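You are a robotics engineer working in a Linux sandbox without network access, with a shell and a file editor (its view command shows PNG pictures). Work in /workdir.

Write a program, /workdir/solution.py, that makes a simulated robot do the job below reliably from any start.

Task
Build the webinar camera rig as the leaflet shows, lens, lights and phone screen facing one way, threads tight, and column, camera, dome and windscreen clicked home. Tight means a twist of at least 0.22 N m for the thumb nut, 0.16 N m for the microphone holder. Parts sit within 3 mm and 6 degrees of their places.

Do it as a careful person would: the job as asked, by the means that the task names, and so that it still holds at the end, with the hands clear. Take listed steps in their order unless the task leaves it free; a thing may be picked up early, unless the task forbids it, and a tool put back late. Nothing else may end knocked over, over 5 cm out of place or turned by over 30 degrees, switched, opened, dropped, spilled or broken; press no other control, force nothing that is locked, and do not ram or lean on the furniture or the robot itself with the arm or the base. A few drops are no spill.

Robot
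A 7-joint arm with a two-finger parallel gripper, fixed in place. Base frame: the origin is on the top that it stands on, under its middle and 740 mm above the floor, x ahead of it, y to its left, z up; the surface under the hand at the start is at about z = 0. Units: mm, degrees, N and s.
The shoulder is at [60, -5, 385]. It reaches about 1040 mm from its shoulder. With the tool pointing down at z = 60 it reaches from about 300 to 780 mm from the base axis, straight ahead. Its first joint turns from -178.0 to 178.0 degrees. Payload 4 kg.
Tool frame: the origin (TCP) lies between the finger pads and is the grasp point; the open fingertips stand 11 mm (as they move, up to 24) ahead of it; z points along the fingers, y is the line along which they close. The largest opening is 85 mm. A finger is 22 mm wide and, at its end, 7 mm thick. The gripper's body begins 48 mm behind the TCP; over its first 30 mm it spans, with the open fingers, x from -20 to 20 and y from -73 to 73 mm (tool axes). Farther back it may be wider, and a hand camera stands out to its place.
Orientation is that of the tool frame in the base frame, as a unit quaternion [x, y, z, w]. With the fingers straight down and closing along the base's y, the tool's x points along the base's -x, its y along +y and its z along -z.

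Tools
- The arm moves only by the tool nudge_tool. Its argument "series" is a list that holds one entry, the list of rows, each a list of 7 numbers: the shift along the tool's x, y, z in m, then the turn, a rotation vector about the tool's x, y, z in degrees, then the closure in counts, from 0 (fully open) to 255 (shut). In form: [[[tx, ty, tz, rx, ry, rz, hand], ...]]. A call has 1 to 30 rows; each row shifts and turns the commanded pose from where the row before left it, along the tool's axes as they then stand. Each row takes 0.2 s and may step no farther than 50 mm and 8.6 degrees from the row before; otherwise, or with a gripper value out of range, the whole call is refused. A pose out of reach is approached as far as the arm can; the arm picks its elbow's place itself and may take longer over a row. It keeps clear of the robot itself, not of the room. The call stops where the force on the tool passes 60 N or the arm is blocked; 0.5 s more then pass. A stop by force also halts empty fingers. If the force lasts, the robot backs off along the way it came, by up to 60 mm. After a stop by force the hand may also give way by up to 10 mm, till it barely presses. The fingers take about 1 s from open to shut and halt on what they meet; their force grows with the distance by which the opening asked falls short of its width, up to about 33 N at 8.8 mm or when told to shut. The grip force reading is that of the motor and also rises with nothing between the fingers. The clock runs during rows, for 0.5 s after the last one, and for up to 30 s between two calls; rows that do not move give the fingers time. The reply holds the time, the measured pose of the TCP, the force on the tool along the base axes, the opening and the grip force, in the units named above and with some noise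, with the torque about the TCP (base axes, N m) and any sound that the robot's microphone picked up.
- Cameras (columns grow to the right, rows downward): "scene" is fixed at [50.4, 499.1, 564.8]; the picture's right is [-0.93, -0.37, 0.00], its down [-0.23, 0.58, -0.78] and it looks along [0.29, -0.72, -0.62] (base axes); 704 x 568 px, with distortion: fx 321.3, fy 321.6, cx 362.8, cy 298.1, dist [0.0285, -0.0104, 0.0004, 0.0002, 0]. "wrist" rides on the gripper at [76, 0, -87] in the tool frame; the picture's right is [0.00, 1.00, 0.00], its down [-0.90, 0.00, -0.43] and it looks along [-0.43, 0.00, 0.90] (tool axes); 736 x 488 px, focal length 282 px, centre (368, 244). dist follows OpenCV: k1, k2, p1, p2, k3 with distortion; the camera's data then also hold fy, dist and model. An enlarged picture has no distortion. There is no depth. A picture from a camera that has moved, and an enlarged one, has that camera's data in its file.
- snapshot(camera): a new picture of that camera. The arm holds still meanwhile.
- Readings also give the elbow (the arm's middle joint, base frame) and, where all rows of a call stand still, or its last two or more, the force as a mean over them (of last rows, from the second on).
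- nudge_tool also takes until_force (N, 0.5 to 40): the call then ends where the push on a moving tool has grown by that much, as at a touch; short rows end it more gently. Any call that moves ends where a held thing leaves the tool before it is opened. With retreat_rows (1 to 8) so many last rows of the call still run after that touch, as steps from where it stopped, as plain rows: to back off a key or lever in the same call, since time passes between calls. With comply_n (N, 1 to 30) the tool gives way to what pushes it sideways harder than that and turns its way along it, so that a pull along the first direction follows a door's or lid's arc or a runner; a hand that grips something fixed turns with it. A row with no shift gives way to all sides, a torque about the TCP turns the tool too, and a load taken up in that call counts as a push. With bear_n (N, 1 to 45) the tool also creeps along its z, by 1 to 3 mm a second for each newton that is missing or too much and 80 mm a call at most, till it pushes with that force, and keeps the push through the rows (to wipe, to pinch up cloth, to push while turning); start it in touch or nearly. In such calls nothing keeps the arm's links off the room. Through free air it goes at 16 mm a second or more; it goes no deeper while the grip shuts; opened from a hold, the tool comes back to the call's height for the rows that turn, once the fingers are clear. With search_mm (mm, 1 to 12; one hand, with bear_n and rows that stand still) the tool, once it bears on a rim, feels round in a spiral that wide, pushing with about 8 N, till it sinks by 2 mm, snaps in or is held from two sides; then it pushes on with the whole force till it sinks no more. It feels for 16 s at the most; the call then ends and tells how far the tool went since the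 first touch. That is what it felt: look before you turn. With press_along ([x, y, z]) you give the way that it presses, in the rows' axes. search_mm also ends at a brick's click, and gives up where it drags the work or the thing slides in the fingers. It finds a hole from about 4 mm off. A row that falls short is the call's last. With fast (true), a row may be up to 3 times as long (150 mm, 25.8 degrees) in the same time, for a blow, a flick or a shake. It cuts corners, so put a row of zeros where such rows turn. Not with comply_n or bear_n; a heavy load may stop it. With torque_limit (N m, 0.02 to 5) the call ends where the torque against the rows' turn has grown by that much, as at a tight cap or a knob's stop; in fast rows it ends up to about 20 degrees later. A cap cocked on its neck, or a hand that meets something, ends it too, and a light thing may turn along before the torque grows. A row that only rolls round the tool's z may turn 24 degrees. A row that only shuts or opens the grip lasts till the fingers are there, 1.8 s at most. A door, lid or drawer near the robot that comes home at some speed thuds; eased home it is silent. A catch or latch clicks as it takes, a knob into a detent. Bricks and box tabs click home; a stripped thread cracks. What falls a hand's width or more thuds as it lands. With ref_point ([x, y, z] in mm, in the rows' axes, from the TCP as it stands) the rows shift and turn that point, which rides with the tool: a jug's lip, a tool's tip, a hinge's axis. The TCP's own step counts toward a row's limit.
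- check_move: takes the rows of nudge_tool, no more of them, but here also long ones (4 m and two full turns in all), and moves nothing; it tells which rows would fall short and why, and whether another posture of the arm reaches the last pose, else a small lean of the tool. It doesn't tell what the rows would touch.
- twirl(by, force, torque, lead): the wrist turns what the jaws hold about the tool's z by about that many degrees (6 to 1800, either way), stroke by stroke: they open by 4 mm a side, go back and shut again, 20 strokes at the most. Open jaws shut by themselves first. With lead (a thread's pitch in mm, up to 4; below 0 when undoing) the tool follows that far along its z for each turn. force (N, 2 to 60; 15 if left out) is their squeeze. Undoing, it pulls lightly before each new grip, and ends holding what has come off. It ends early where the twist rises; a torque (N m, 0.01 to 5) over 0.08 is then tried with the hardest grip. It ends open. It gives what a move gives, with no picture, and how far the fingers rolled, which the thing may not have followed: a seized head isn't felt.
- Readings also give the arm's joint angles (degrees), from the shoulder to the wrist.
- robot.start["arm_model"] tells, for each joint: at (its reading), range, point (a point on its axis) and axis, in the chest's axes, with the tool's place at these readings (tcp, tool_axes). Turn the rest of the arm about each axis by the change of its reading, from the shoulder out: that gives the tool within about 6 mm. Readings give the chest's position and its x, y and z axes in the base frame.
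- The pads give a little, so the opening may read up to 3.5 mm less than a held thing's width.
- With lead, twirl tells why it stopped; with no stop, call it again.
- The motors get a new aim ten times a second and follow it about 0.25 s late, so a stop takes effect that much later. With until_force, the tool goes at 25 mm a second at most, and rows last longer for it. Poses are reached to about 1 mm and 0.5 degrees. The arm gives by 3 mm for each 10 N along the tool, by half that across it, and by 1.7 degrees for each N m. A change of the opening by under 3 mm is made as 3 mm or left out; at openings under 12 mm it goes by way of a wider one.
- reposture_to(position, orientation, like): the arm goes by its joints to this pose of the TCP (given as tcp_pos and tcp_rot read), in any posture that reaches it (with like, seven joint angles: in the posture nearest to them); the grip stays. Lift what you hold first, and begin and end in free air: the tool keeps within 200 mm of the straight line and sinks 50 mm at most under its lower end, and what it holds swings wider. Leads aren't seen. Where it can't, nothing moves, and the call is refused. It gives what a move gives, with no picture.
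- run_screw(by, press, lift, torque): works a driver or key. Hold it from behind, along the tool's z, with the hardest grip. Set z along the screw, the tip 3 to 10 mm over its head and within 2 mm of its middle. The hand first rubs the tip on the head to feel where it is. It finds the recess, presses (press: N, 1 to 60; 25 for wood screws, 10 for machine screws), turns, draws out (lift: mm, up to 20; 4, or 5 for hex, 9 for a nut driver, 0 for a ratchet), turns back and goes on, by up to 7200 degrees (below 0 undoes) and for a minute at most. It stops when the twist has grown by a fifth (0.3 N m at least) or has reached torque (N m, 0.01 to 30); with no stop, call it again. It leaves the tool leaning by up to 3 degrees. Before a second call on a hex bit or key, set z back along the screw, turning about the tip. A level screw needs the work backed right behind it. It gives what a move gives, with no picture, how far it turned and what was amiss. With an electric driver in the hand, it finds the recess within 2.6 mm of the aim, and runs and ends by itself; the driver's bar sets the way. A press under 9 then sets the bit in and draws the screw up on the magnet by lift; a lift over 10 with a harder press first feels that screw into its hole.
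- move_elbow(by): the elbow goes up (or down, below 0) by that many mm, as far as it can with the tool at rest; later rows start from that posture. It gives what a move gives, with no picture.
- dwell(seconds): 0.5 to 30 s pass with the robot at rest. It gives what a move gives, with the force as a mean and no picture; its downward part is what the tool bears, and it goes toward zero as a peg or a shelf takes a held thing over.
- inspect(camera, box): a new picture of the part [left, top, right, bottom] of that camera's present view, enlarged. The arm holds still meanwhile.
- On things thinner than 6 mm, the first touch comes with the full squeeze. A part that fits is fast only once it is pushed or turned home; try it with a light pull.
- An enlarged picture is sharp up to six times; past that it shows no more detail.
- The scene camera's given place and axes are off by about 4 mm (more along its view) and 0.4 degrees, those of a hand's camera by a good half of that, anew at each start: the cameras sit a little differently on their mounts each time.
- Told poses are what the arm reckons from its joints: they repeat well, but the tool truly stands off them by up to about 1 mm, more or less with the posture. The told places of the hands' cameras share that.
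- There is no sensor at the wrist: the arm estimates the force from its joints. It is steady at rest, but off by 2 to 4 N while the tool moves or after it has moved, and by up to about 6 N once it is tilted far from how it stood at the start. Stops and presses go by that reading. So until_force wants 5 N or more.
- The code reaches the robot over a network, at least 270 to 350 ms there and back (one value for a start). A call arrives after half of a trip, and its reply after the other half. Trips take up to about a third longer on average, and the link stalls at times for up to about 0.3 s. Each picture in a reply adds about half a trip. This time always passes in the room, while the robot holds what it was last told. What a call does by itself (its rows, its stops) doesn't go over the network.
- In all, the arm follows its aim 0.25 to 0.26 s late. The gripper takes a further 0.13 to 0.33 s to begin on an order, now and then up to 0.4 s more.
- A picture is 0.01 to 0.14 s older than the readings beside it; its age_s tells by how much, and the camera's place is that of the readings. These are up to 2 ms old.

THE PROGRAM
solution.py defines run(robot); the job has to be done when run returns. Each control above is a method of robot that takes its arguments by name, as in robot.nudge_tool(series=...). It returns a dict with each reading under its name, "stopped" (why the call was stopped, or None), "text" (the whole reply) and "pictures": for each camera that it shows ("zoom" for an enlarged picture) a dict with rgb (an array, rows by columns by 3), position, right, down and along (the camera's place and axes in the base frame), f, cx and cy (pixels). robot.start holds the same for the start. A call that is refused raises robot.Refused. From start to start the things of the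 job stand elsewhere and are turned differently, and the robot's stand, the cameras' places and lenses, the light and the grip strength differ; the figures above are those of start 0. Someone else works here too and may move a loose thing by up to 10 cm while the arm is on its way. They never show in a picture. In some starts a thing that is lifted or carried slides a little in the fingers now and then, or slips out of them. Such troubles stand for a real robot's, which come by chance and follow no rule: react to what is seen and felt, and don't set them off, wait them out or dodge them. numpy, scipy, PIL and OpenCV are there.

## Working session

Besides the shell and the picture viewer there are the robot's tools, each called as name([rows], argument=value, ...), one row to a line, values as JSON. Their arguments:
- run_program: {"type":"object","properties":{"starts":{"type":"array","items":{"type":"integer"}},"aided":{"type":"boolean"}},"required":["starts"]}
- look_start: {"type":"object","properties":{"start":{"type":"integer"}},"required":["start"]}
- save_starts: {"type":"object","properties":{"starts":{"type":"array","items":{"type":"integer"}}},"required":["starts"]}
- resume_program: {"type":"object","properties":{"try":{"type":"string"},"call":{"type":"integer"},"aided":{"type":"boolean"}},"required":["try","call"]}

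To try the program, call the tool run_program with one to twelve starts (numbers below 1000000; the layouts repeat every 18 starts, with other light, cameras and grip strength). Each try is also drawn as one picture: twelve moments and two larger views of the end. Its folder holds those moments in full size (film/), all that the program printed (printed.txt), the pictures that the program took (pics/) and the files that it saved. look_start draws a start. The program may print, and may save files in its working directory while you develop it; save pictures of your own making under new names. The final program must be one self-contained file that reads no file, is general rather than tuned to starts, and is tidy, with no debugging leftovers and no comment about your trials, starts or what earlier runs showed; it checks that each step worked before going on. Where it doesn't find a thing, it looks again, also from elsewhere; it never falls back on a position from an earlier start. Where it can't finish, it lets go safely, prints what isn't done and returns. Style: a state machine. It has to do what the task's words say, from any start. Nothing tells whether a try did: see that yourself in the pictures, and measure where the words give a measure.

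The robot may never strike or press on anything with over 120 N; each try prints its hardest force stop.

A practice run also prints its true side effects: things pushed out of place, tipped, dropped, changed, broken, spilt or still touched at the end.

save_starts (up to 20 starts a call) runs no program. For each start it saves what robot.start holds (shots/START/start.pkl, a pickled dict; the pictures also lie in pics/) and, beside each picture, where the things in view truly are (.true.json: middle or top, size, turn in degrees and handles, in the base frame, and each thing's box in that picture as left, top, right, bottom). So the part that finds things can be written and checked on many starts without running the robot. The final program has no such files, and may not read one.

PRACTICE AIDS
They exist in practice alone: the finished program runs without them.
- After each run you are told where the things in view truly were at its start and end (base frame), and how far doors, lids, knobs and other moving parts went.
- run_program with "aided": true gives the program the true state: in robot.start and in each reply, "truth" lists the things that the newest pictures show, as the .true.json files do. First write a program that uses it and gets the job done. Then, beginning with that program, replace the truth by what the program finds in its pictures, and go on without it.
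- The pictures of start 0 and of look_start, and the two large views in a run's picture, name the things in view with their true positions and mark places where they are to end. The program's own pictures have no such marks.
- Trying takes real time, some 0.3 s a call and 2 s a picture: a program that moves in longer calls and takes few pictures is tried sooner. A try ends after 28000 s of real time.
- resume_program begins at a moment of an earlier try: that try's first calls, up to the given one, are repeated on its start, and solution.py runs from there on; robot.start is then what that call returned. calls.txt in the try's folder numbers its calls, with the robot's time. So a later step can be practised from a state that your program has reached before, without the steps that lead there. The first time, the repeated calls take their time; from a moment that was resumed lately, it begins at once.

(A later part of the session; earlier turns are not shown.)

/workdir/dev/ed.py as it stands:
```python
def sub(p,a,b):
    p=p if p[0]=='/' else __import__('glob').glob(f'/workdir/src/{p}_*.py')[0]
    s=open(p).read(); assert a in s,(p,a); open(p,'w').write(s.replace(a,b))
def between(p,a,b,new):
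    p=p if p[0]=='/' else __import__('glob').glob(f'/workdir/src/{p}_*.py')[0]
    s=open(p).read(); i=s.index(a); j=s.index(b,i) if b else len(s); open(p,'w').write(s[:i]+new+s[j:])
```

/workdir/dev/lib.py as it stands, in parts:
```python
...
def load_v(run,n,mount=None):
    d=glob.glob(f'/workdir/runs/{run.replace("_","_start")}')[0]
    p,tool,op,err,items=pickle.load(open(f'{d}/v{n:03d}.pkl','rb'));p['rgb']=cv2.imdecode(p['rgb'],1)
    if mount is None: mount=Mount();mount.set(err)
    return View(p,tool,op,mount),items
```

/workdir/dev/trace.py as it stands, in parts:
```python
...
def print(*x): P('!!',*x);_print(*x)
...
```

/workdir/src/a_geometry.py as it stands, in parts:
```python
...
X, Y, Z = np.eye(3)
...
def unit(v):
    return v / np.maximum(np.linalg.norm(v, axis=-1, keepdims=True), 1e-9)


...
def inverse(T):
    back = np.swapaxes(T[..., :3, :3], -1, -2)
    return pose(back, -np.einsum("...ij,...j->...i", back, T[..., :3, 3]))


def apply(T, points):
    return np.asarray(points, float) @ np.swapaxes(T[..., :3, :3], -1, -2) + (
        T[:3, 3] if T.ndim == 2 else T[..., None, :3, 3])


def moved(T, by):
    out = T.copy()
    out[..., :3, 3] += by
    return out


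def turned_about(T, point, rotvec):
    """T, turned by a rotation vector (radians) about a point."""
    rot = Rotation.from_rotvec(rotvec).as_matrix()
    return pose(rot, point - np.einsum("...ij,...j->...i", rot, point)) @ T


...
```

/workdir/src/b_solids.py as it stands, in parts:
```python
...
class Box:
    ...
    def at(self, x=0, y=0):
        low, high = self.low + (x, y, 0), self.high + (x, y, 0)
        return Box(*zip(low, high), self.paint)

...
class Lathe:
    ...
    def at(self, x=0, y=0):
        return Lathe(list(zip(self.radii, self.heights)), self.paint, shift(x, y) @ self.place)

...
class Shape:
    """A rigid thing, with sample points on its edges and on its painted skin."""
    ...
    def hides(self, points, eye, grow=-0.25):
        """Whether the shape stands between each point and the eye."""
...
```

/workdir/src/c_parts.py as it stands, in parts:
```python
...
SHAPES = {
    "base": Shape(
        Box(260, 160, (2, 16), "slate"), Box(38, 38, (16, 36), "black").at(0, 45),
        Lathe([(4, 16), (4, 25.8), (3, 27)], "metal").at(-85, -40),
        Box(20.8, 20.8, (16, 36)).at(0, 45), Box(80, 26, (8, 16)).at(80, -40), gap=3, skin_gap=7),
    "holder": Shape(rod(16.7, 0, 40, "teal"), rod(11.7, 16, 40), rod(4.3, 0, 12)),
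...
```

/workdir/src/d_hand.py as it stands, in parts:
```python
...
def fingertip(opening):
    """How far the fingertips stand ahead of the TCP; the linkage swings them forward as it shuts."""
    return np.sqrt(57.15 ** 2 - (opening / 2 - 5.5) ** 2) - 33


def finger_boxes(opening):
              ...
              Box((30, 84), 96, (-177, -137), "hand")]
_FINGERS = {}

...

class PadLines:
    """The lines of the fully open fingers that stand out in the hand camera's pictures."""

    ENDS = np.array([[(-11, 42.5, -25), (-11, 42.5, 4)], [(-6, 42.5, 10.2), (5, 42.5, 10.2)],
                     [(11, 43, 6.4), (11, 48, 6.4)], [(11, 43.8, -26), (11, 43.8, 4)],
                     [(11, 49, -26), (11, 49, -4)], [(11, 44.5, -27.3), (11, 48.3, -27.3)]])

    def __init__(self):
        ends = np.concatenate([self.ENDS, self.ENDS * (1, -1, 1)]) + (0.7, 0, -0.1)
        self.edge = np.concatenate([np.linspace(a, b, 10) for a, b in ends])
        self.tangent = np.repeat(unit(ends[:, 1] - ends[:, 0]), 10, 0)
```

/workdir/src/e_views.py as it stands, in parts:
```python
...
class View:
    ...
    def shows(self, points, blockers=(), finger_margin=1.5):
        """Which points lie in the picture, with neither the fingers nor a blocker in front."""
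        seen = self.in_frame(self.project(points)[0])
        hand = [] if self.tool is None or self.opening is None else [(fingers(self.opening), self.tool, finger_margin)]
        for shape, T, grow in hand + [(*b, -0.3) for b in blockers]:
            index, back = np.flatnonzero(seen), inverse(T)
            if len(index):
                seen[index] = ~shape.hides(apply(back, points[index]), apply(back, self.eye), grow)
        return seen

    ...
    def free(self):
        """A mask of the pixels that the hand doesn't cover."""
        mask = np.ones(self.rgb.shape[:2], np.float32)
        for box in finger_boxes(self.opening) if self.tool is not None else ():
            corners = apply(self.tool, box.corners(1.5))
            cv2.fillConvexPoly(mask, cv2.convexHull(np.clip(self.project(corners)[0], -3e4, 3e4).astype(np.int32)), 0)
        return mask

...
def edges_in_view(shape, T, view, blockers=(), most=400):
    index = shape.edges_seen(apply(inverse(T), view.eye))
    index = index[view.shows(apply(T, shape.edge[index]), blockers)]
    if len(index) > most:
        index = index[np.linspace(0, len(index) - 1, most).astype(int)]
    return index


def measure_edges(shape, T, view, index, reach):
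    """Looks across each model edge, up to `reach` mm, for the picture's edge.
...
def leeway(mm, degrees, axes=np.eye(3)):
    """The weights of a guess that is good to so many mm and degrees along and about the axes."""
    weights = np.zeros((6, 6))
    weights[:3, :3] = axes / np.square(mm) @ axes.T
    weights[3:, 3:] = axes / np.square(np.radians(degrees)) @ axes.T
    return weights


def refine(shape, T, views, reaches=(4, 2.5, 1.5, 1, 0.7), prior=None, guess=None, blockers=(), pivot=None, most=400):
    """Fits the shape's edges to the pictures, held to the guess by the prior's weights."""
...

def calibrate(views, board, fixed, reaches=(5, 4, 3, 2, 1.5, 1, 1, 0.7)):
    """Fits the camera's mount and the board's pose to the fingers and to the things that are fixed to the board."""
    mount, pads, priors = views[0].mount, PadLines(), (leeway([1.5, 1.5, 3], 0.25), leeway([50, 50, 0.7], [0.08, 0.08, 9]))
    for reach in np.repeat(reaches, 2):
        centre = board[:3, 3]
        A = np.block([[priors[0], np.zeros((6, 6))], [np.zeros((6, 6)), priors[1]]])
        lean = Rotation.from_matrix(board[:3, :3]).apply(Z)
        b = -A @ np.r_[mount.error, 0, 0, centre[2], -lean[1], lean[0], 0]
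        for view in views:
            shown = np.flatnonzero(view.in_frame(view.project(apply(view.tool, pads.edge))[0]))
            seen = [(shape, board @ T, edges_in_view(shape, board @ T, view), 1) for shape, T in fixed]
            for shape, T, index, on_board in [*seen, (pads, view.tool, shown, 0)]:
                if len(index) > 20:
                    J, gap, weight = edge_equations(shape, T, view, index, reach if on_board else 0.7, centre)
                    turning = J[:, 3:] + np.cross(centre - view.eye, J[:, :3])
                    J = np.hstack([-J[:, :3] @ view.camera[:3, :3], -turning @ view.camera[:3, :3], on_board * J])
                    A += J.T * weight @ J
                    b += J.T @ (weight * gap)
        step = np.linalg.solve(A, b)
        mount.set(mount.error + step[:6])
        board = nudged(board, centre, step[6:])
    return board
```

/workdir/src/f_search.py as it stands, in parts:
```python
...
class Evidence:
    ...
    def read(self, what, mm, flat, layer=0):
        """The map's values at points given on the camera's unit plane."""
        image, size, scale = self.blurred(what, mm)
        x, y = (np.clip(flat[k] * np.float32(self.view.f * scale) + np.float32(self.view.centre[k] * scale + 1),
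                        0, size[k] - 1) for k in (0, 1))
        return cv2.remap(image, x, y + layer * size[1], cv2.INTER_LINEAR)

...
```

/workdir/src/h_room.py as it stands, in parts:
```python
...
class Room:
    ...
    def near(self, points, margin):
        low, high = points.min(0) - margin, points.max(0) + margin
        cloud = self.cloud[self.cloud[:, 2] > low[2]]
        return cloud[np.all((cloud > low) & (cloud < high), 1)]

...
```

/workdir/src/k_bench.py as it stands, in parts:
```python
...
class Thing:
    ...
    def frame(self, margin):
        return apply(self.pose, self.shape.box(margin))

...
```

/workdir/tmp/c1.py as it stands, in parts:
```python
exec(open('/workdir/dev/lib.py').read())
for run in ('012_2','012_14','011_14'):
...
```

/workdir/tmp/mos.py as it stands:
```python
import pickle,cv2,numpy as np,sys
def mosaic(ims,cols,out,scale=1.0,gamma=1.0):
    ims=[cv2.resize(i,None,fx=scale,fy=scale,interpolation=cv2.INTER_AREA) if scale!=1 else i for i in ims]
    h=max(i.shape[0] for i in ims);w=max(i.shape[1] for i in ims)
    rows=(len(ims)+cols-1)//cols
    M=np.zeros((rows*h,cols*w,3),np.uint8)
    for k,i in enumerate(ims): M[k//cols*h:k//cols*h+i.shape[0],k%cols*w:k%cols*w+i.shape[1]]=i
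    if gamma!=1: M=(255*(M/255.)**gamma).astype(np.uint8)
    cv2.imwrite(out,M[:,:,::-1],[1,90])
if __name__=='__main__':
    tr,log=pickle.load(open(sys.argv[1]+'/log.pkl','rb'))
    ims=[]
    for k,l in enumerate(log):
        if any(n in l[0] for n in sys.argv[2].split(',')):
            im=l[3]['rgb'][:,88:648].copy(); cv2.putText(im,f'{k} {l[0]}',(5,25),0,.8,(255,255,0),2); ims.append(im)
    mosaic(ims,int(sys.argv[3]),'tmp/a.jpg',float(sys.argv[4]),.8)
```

View /workdir/tmp/a.jpg

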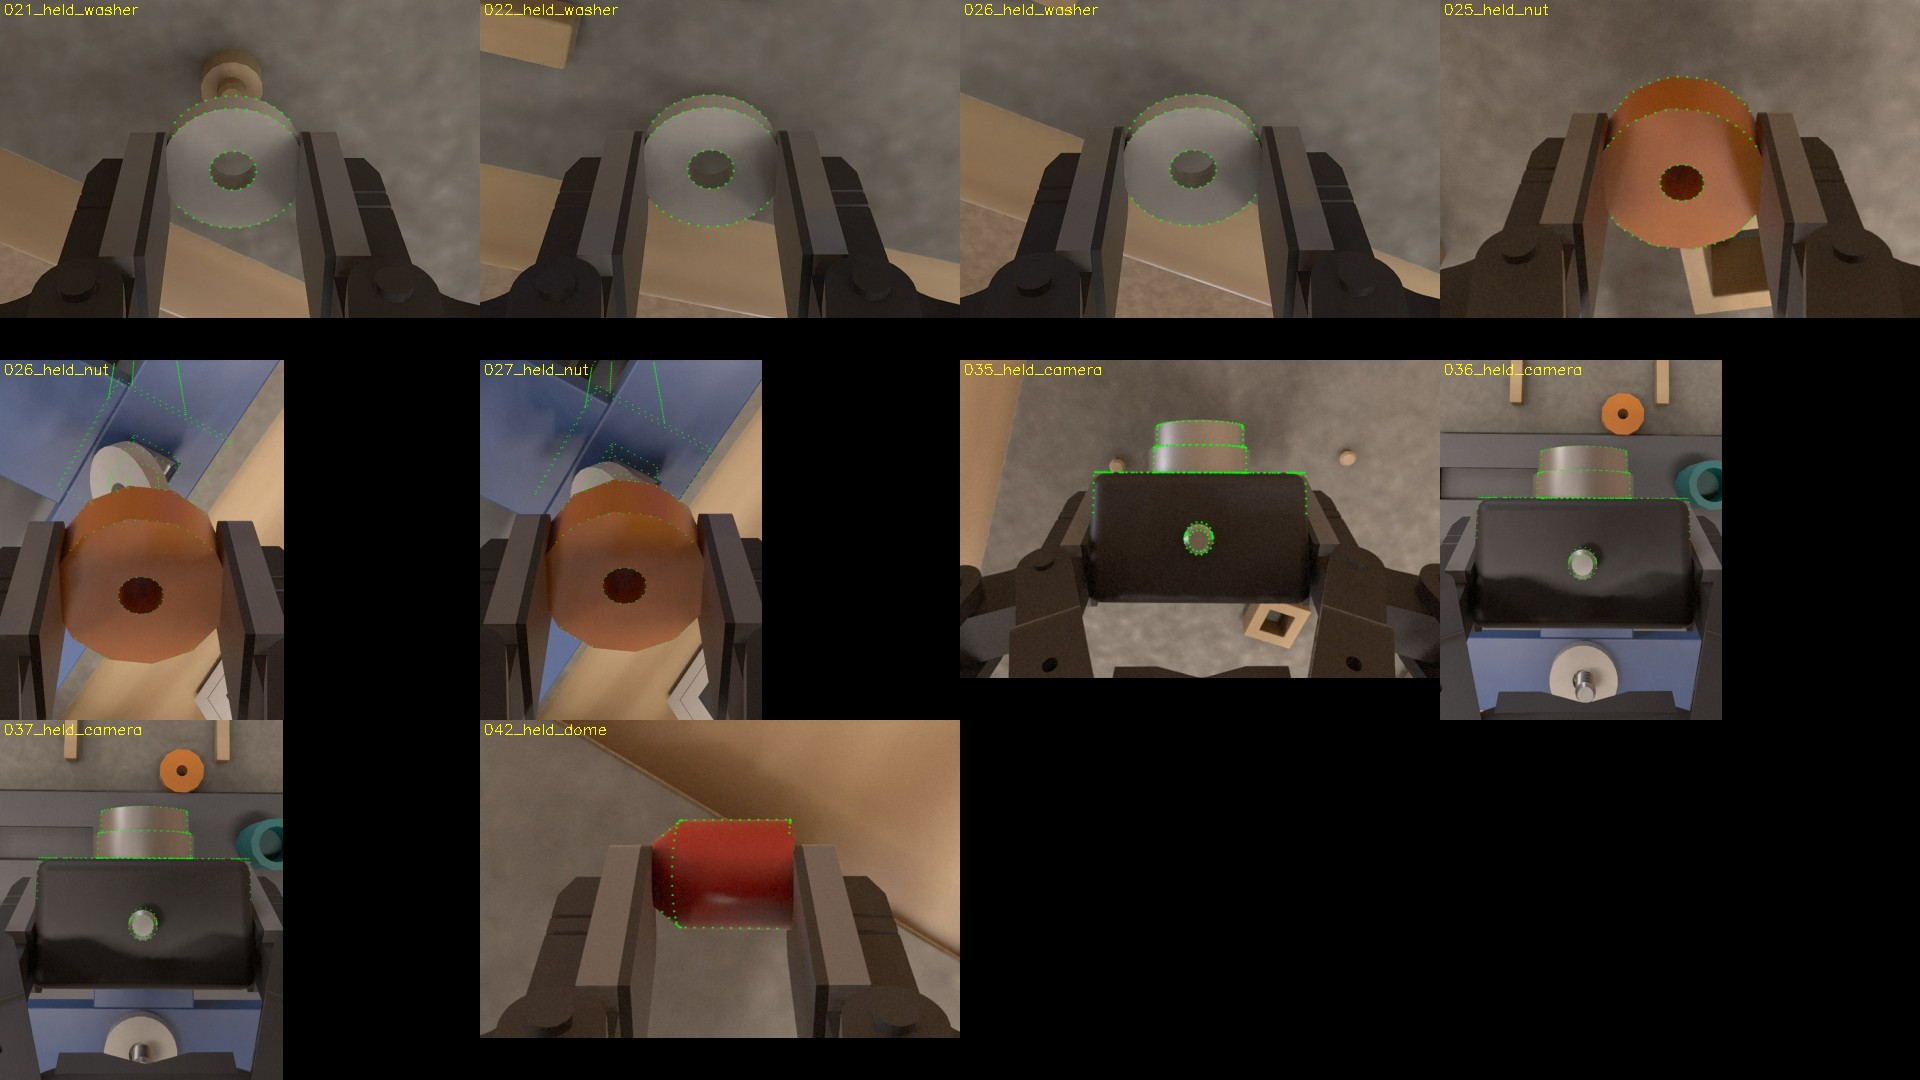

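```bash
cd /workdir; cat > tmp/e1.py <<'EOF'
exec(open('/workdir/dev/ed.py').read())
sub('c','Box(20.8, 20.8, (16, 36)).at(0, 45)','Box(20.8, 20.8, (6, 36)).at(0, 45)')
between('d','_FINGERS = {}','class PadLines','''

def screening_boxes(opening):
    """What of the hand stands in its camera's way: between the knuckles there is a gap."""
    tip, inner = fingertip(opening), np.clip(opening / 2 - 2, 1, 12)
    return finger_boxes(opening)[:-2] + [Box(40, 146, (-100, tip - 68), "hand")] + [
        Box(40, span, (tip - 72, tip - 56), "hand") for span in ((inner, 73), (-73, -inner))]


@functools.cache
def fingers(opening):
    return Shape(*screening_boxes(opening), gap=30, skin_gap=60)


''')
sub('e','fingers(self.opening)','fingers(round(self.opening))')
sub('e','for box in finger_boxes(self.opening)','for box in screening_boxes(self.opening)')
sub('e','def calibrate(','''def agreement(shape, T, views, blockers=()):
    """The share of the shape's visible edges that the pictures show in their places."""
    good = count = 0
    for view in views:
        index = edges_in_view(shape, T, view, blockers)
        if len(index) > 5:
            gap, trust = measure_edges(shape, T, view, index, 1.5)[2:4]
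            good, count = good + np.sum(np.sqrt(trust) * np.exp(-2 * gap ** 2)), count + len(index)
    return good / (count + 10)


def best_fit(shape, starts, views, prior, blockers=(), pivot=None, lead=0.05):
    """The fit and its agreement from the best of several starts; the others have to beat the first by a lead."""
    fits = [refine(shape, T, views, (2.5, 1.5, 1), prior, None, blockers, pivot, 150) for T in starts]
    merits = np.array([agreement(shape, T, views, blockers) for T in fits])
    best = np.argmax(merits + lead * (np.arange(len(fits)) == 0))
    T = refine(shape, fits[best], views, (1, 0.7), prior, fits[best] if best else starts[0], blockers, pivot)
    return T, agreement(shape, T, views, blockers)


class Group:
    """The edges that several things have near a point, to be fitted as one shape in the base frame."""

    def __init__(self, things, middle, radius):
        self.things, self.middle = things, middle
        self.edge = np.vstack([apply(T, shape.edge) for shape, T in things])
        self.tangent = np.vstack([shape.tangent @ T[:3, :3].T for shape, T in things])
        self.starts = np.cumsum([0] + [len(shape.edge) for shape, _ in things])
        self.near = np.linalg.norm(self.edge - middle, axis=1) < radius

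    def edges_seen(self, eye):
        eyes = [apply(inverse(T), eye) for _, T in self.things]
        index = np.concatenate([shape.edges_seen(e) + k for (shape, _), e, k in zip(self.things, eyes, self.starts)])
        index = index[self.near[index]]
        for (shape, T), local in zip(self.things, eyes):
            index = index[~shape.hides(apply(inverse(T), self.edge[index]), local, -0.4)]
        return index


def calibrate(''')
EOF
python3 tmp/e1.py
cat > tmp/h1.py <<'EOF'
exec(open('/workdir/dev/lib.py').read())
def fit2(shape,T,view):
    tool=view.tool;axes=tool[:3,:3]
    pivot, prior = apply(inverse(T), tool[:3, 3]+axes[:,2]*10), leeway([1, 0.4, 1], [1.5, 3, 1.5], axes)
    down=unit(-Z-axes[:,1]*(-Z@axes[:,1]))
    starts=[T]+[moved(T,d*down) for d in (3,6,10,-3)]+[turned_about(T,apply(T,pivot),np.radians(a)*axes[:,1]) for a in (6,-6,14,-14)]
    return best_fit(shape,starts,[view],prior,pivot=pivot)
for run in ('012_2','012_14'):
    for f in sorted(glob.glob(f'/workdir/runs/{run.replace("_","_start")}/v*_held_*.jpg'))[:16]:
        n=int(f.split('/')[-1][1:4]);v,it=load_v(run,n);k,T=it[0];sh=SHAPES[k];t=time.time()
        if run=='012_2' and n>27: continue
        T1,m=fit2(sh,T,v);t=time.time()-t
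        ax=v.tool[:3,:3]
        def d(A,B): return np.r_[(apply(B,sh.middle)-apply(A,sh.middle))@ax,Rotation.from_matrix(B[:3,:3]@A[:3,:3].T).as_rotvec(degrees=True)@ax].round(1)
        T2,m2=fit2(sh,moved(T1,5*Z),v);T3,m3=fit2(sh,turned_about(T1,v.tool[:3,3]+ax[:,2]*10,0.17*ax[:,1]),v)
        print(n,k[:4],f'{m:.2f} off{agreement(sh,moved(T1,ax@[4,3,0]),[v]):.2f} {t:.1f}s',d(T,T1)[[0,2,4]],f'{m2:.2f}',d(T1,T2)[[0,2,4]],f'{m3:.2f}',d(T1,T3)[[0,2,4]])
EOF
OMP_NUM_THREADS=1 timeout 300 python3 tmp/h1.py
```

```text
4 hold 0.85 off0.35 0.1s [ 0.1 -0.1 -0.1] 0.85 [-0. -0. -0.] 0.85 [ 0. -0. -0.]
5 hold 0.86 off0.31 0.1s [ 0.1 -0.2 -0.1] 0.86 [ 0. -0.  0.] 0.86 [ 0. -0.  0.]
6 hold 0.86 off0.32 0.1s [ 0.1 -0.2 -0.1] 0.86 [ 0. -0. -0.] 0.86 [ 0. -0.  0.]
11 colu 0.81 off0.32 0.1s [ 0.2 -0.3 -0.4] 0.80 [ 2.5 -4.8 -4.5] 0.81 [-0.8  1.7  1.8]
12 colu 0.78 off0.22 0.1s [-0.  0.  0.] 0.77 [-0.2  0.3  0.4] 0.73 [-0.1  2.5  2. ]
13 colu 0.77 off0.24 0.1s [-0.1  0.2  0.2] 0.77 [-0.2  0.4  0.4] 0.76 [-0.9  2.   2.1]
16 cros 0.85 off0.36 0.1s [ 0.  -0.   0.2] 0.85 [-0. -0. -0.] 0.85 [-0. -0. -0.]
17 cros 0.85 off0.30 0.1s [0.  0.  0.2] 0.85 [ 0.  -0.   0.1] 0.84 [ 0.  -0.1  0.4]
18 cros 0.83 off0.34 0.1s [ 0.  -0.   0.4] 0.83 [-0.   0.  -0.1] 0.83 [ 0.  -0.   0.2]
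21 wash 0.82 off0.28 0.1s [-0.  0. -0.] 0.82 [-0.  0. -0.] 0.82 [ 0.1 -0.2  0.3]
22 wash 0.83 off0.27 0.1s [0. 0. 0.] 0.83 [-0.  0. -0.] 0.83 [ 0.1 -0.1  0.2]
26 wash 0.83 off0.27 0.1s [ 0.1 -0.1  0.1] 0.83 [ 0. -0.  0.] 0.84 [ 0.1 -0.1  0.2]
27 wash 0.84 off0.28 0.1s [ 0. -0.  0.] 0.83 [ 0.  -0.1  0.1] 0.83 [ 0.1 -0.1  0.2]
4 hold 0.84 off0.38 0.1s [ 0.1 -0.3 -0.1] 0.85 [ 0. -0. -0.] 0.85 [ 0. -0. -0.]
5 hold 0.84 off0.29 0.1s [ 0.3 -0.5 -0.2] 0.84 [ 0. -0. -0.] 0.84 [ 0. -0. -0.]
10 colu 0.83 off0.28 0.1s [-0.1  0.   0.1] 0.82 [ 2.3 -1.9 -2.9] 0.83 [-0.1  0.   0.1]
11 colu 0.83 off0.23 0.1s [-0.3  0.3  0.4] 0.83 [-0.1  0.1  0.2] 0.83 [-0.3  0.2  0.4]
12 colu 0.81 off0.22 0.1s [-0.2  0.2  0.2] 0.81 [-0.3  0.2  0.4] 0.80 [2.4 2.9 0.5]
15 cros 0.85 off0.33 0.1s [-0.   0.1  0.2] 0.86 [ 0. -0. -0.] 0.85 [0. 0. 0.]
16 cros 0.90 off0.36 0.1s [-0.   0.1  0.1] 0.89 [-0.  0. -0.] 0.89 [-0.  0. -0.]
19 wash 0.68 off0.27 0.1s [ 0.4 -2.3 -0.8] 0.68 [ 0.7 -0.9  0. ] 0.68 [-0.2  0.2 -0. ]
20 wash 0.44 off0.19 0.1s [ 0.1 -0.1  0.1] 0.51 [-3.9 -3.2 -0.1] 0.44 [ 0.1 -0.2 -0.1]
25 nut 0.82 off0.32 0.1s [-0.1  0.1  0.1] 0.82 [ 0. -0.  0.] 0.81 [ 0.  -0.   0.1]
26 nut 0.78 off0.35 0.1s [-0.   0.1  0.2] 0.78 [ 0. -0.  0.] 0.78 [ 0.  -0.   0.1]
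27 nut 0.79 off0.32 0.1s [-0.   0.1  0.1] 0.79 [-0.  0. -0.] 0.79 [ 0.  -0.   0.1]
35 came 0.74 off0.24 0.1s [ 0.7 -1.3  0.1] 0.74 [ 0.2 -0.4  0. ] 0.74 [ 0.3 -0.4  0. ]
36 came 0.76 off0.30 0.1s [ 0.5 -1.   0.1] 0.75 [ 0.7 -1.2  0. ] 0.76 [ 0.5 -0.9  0. ]
37 came 0.76 off0.26 0.1s [ 0.5 -0.8  0.1] 0.76 [ 0.7 -1.3  0. ] 0.77 [ 0.5 -0.9  0. ]
42 dome 0.68 off0.31 0.1s [ 0.5 -0.9  1.2] 0.64 [ 0.6 -0.9 -4.7] 0.67 [ 0.2 -0.2  6.6]
```

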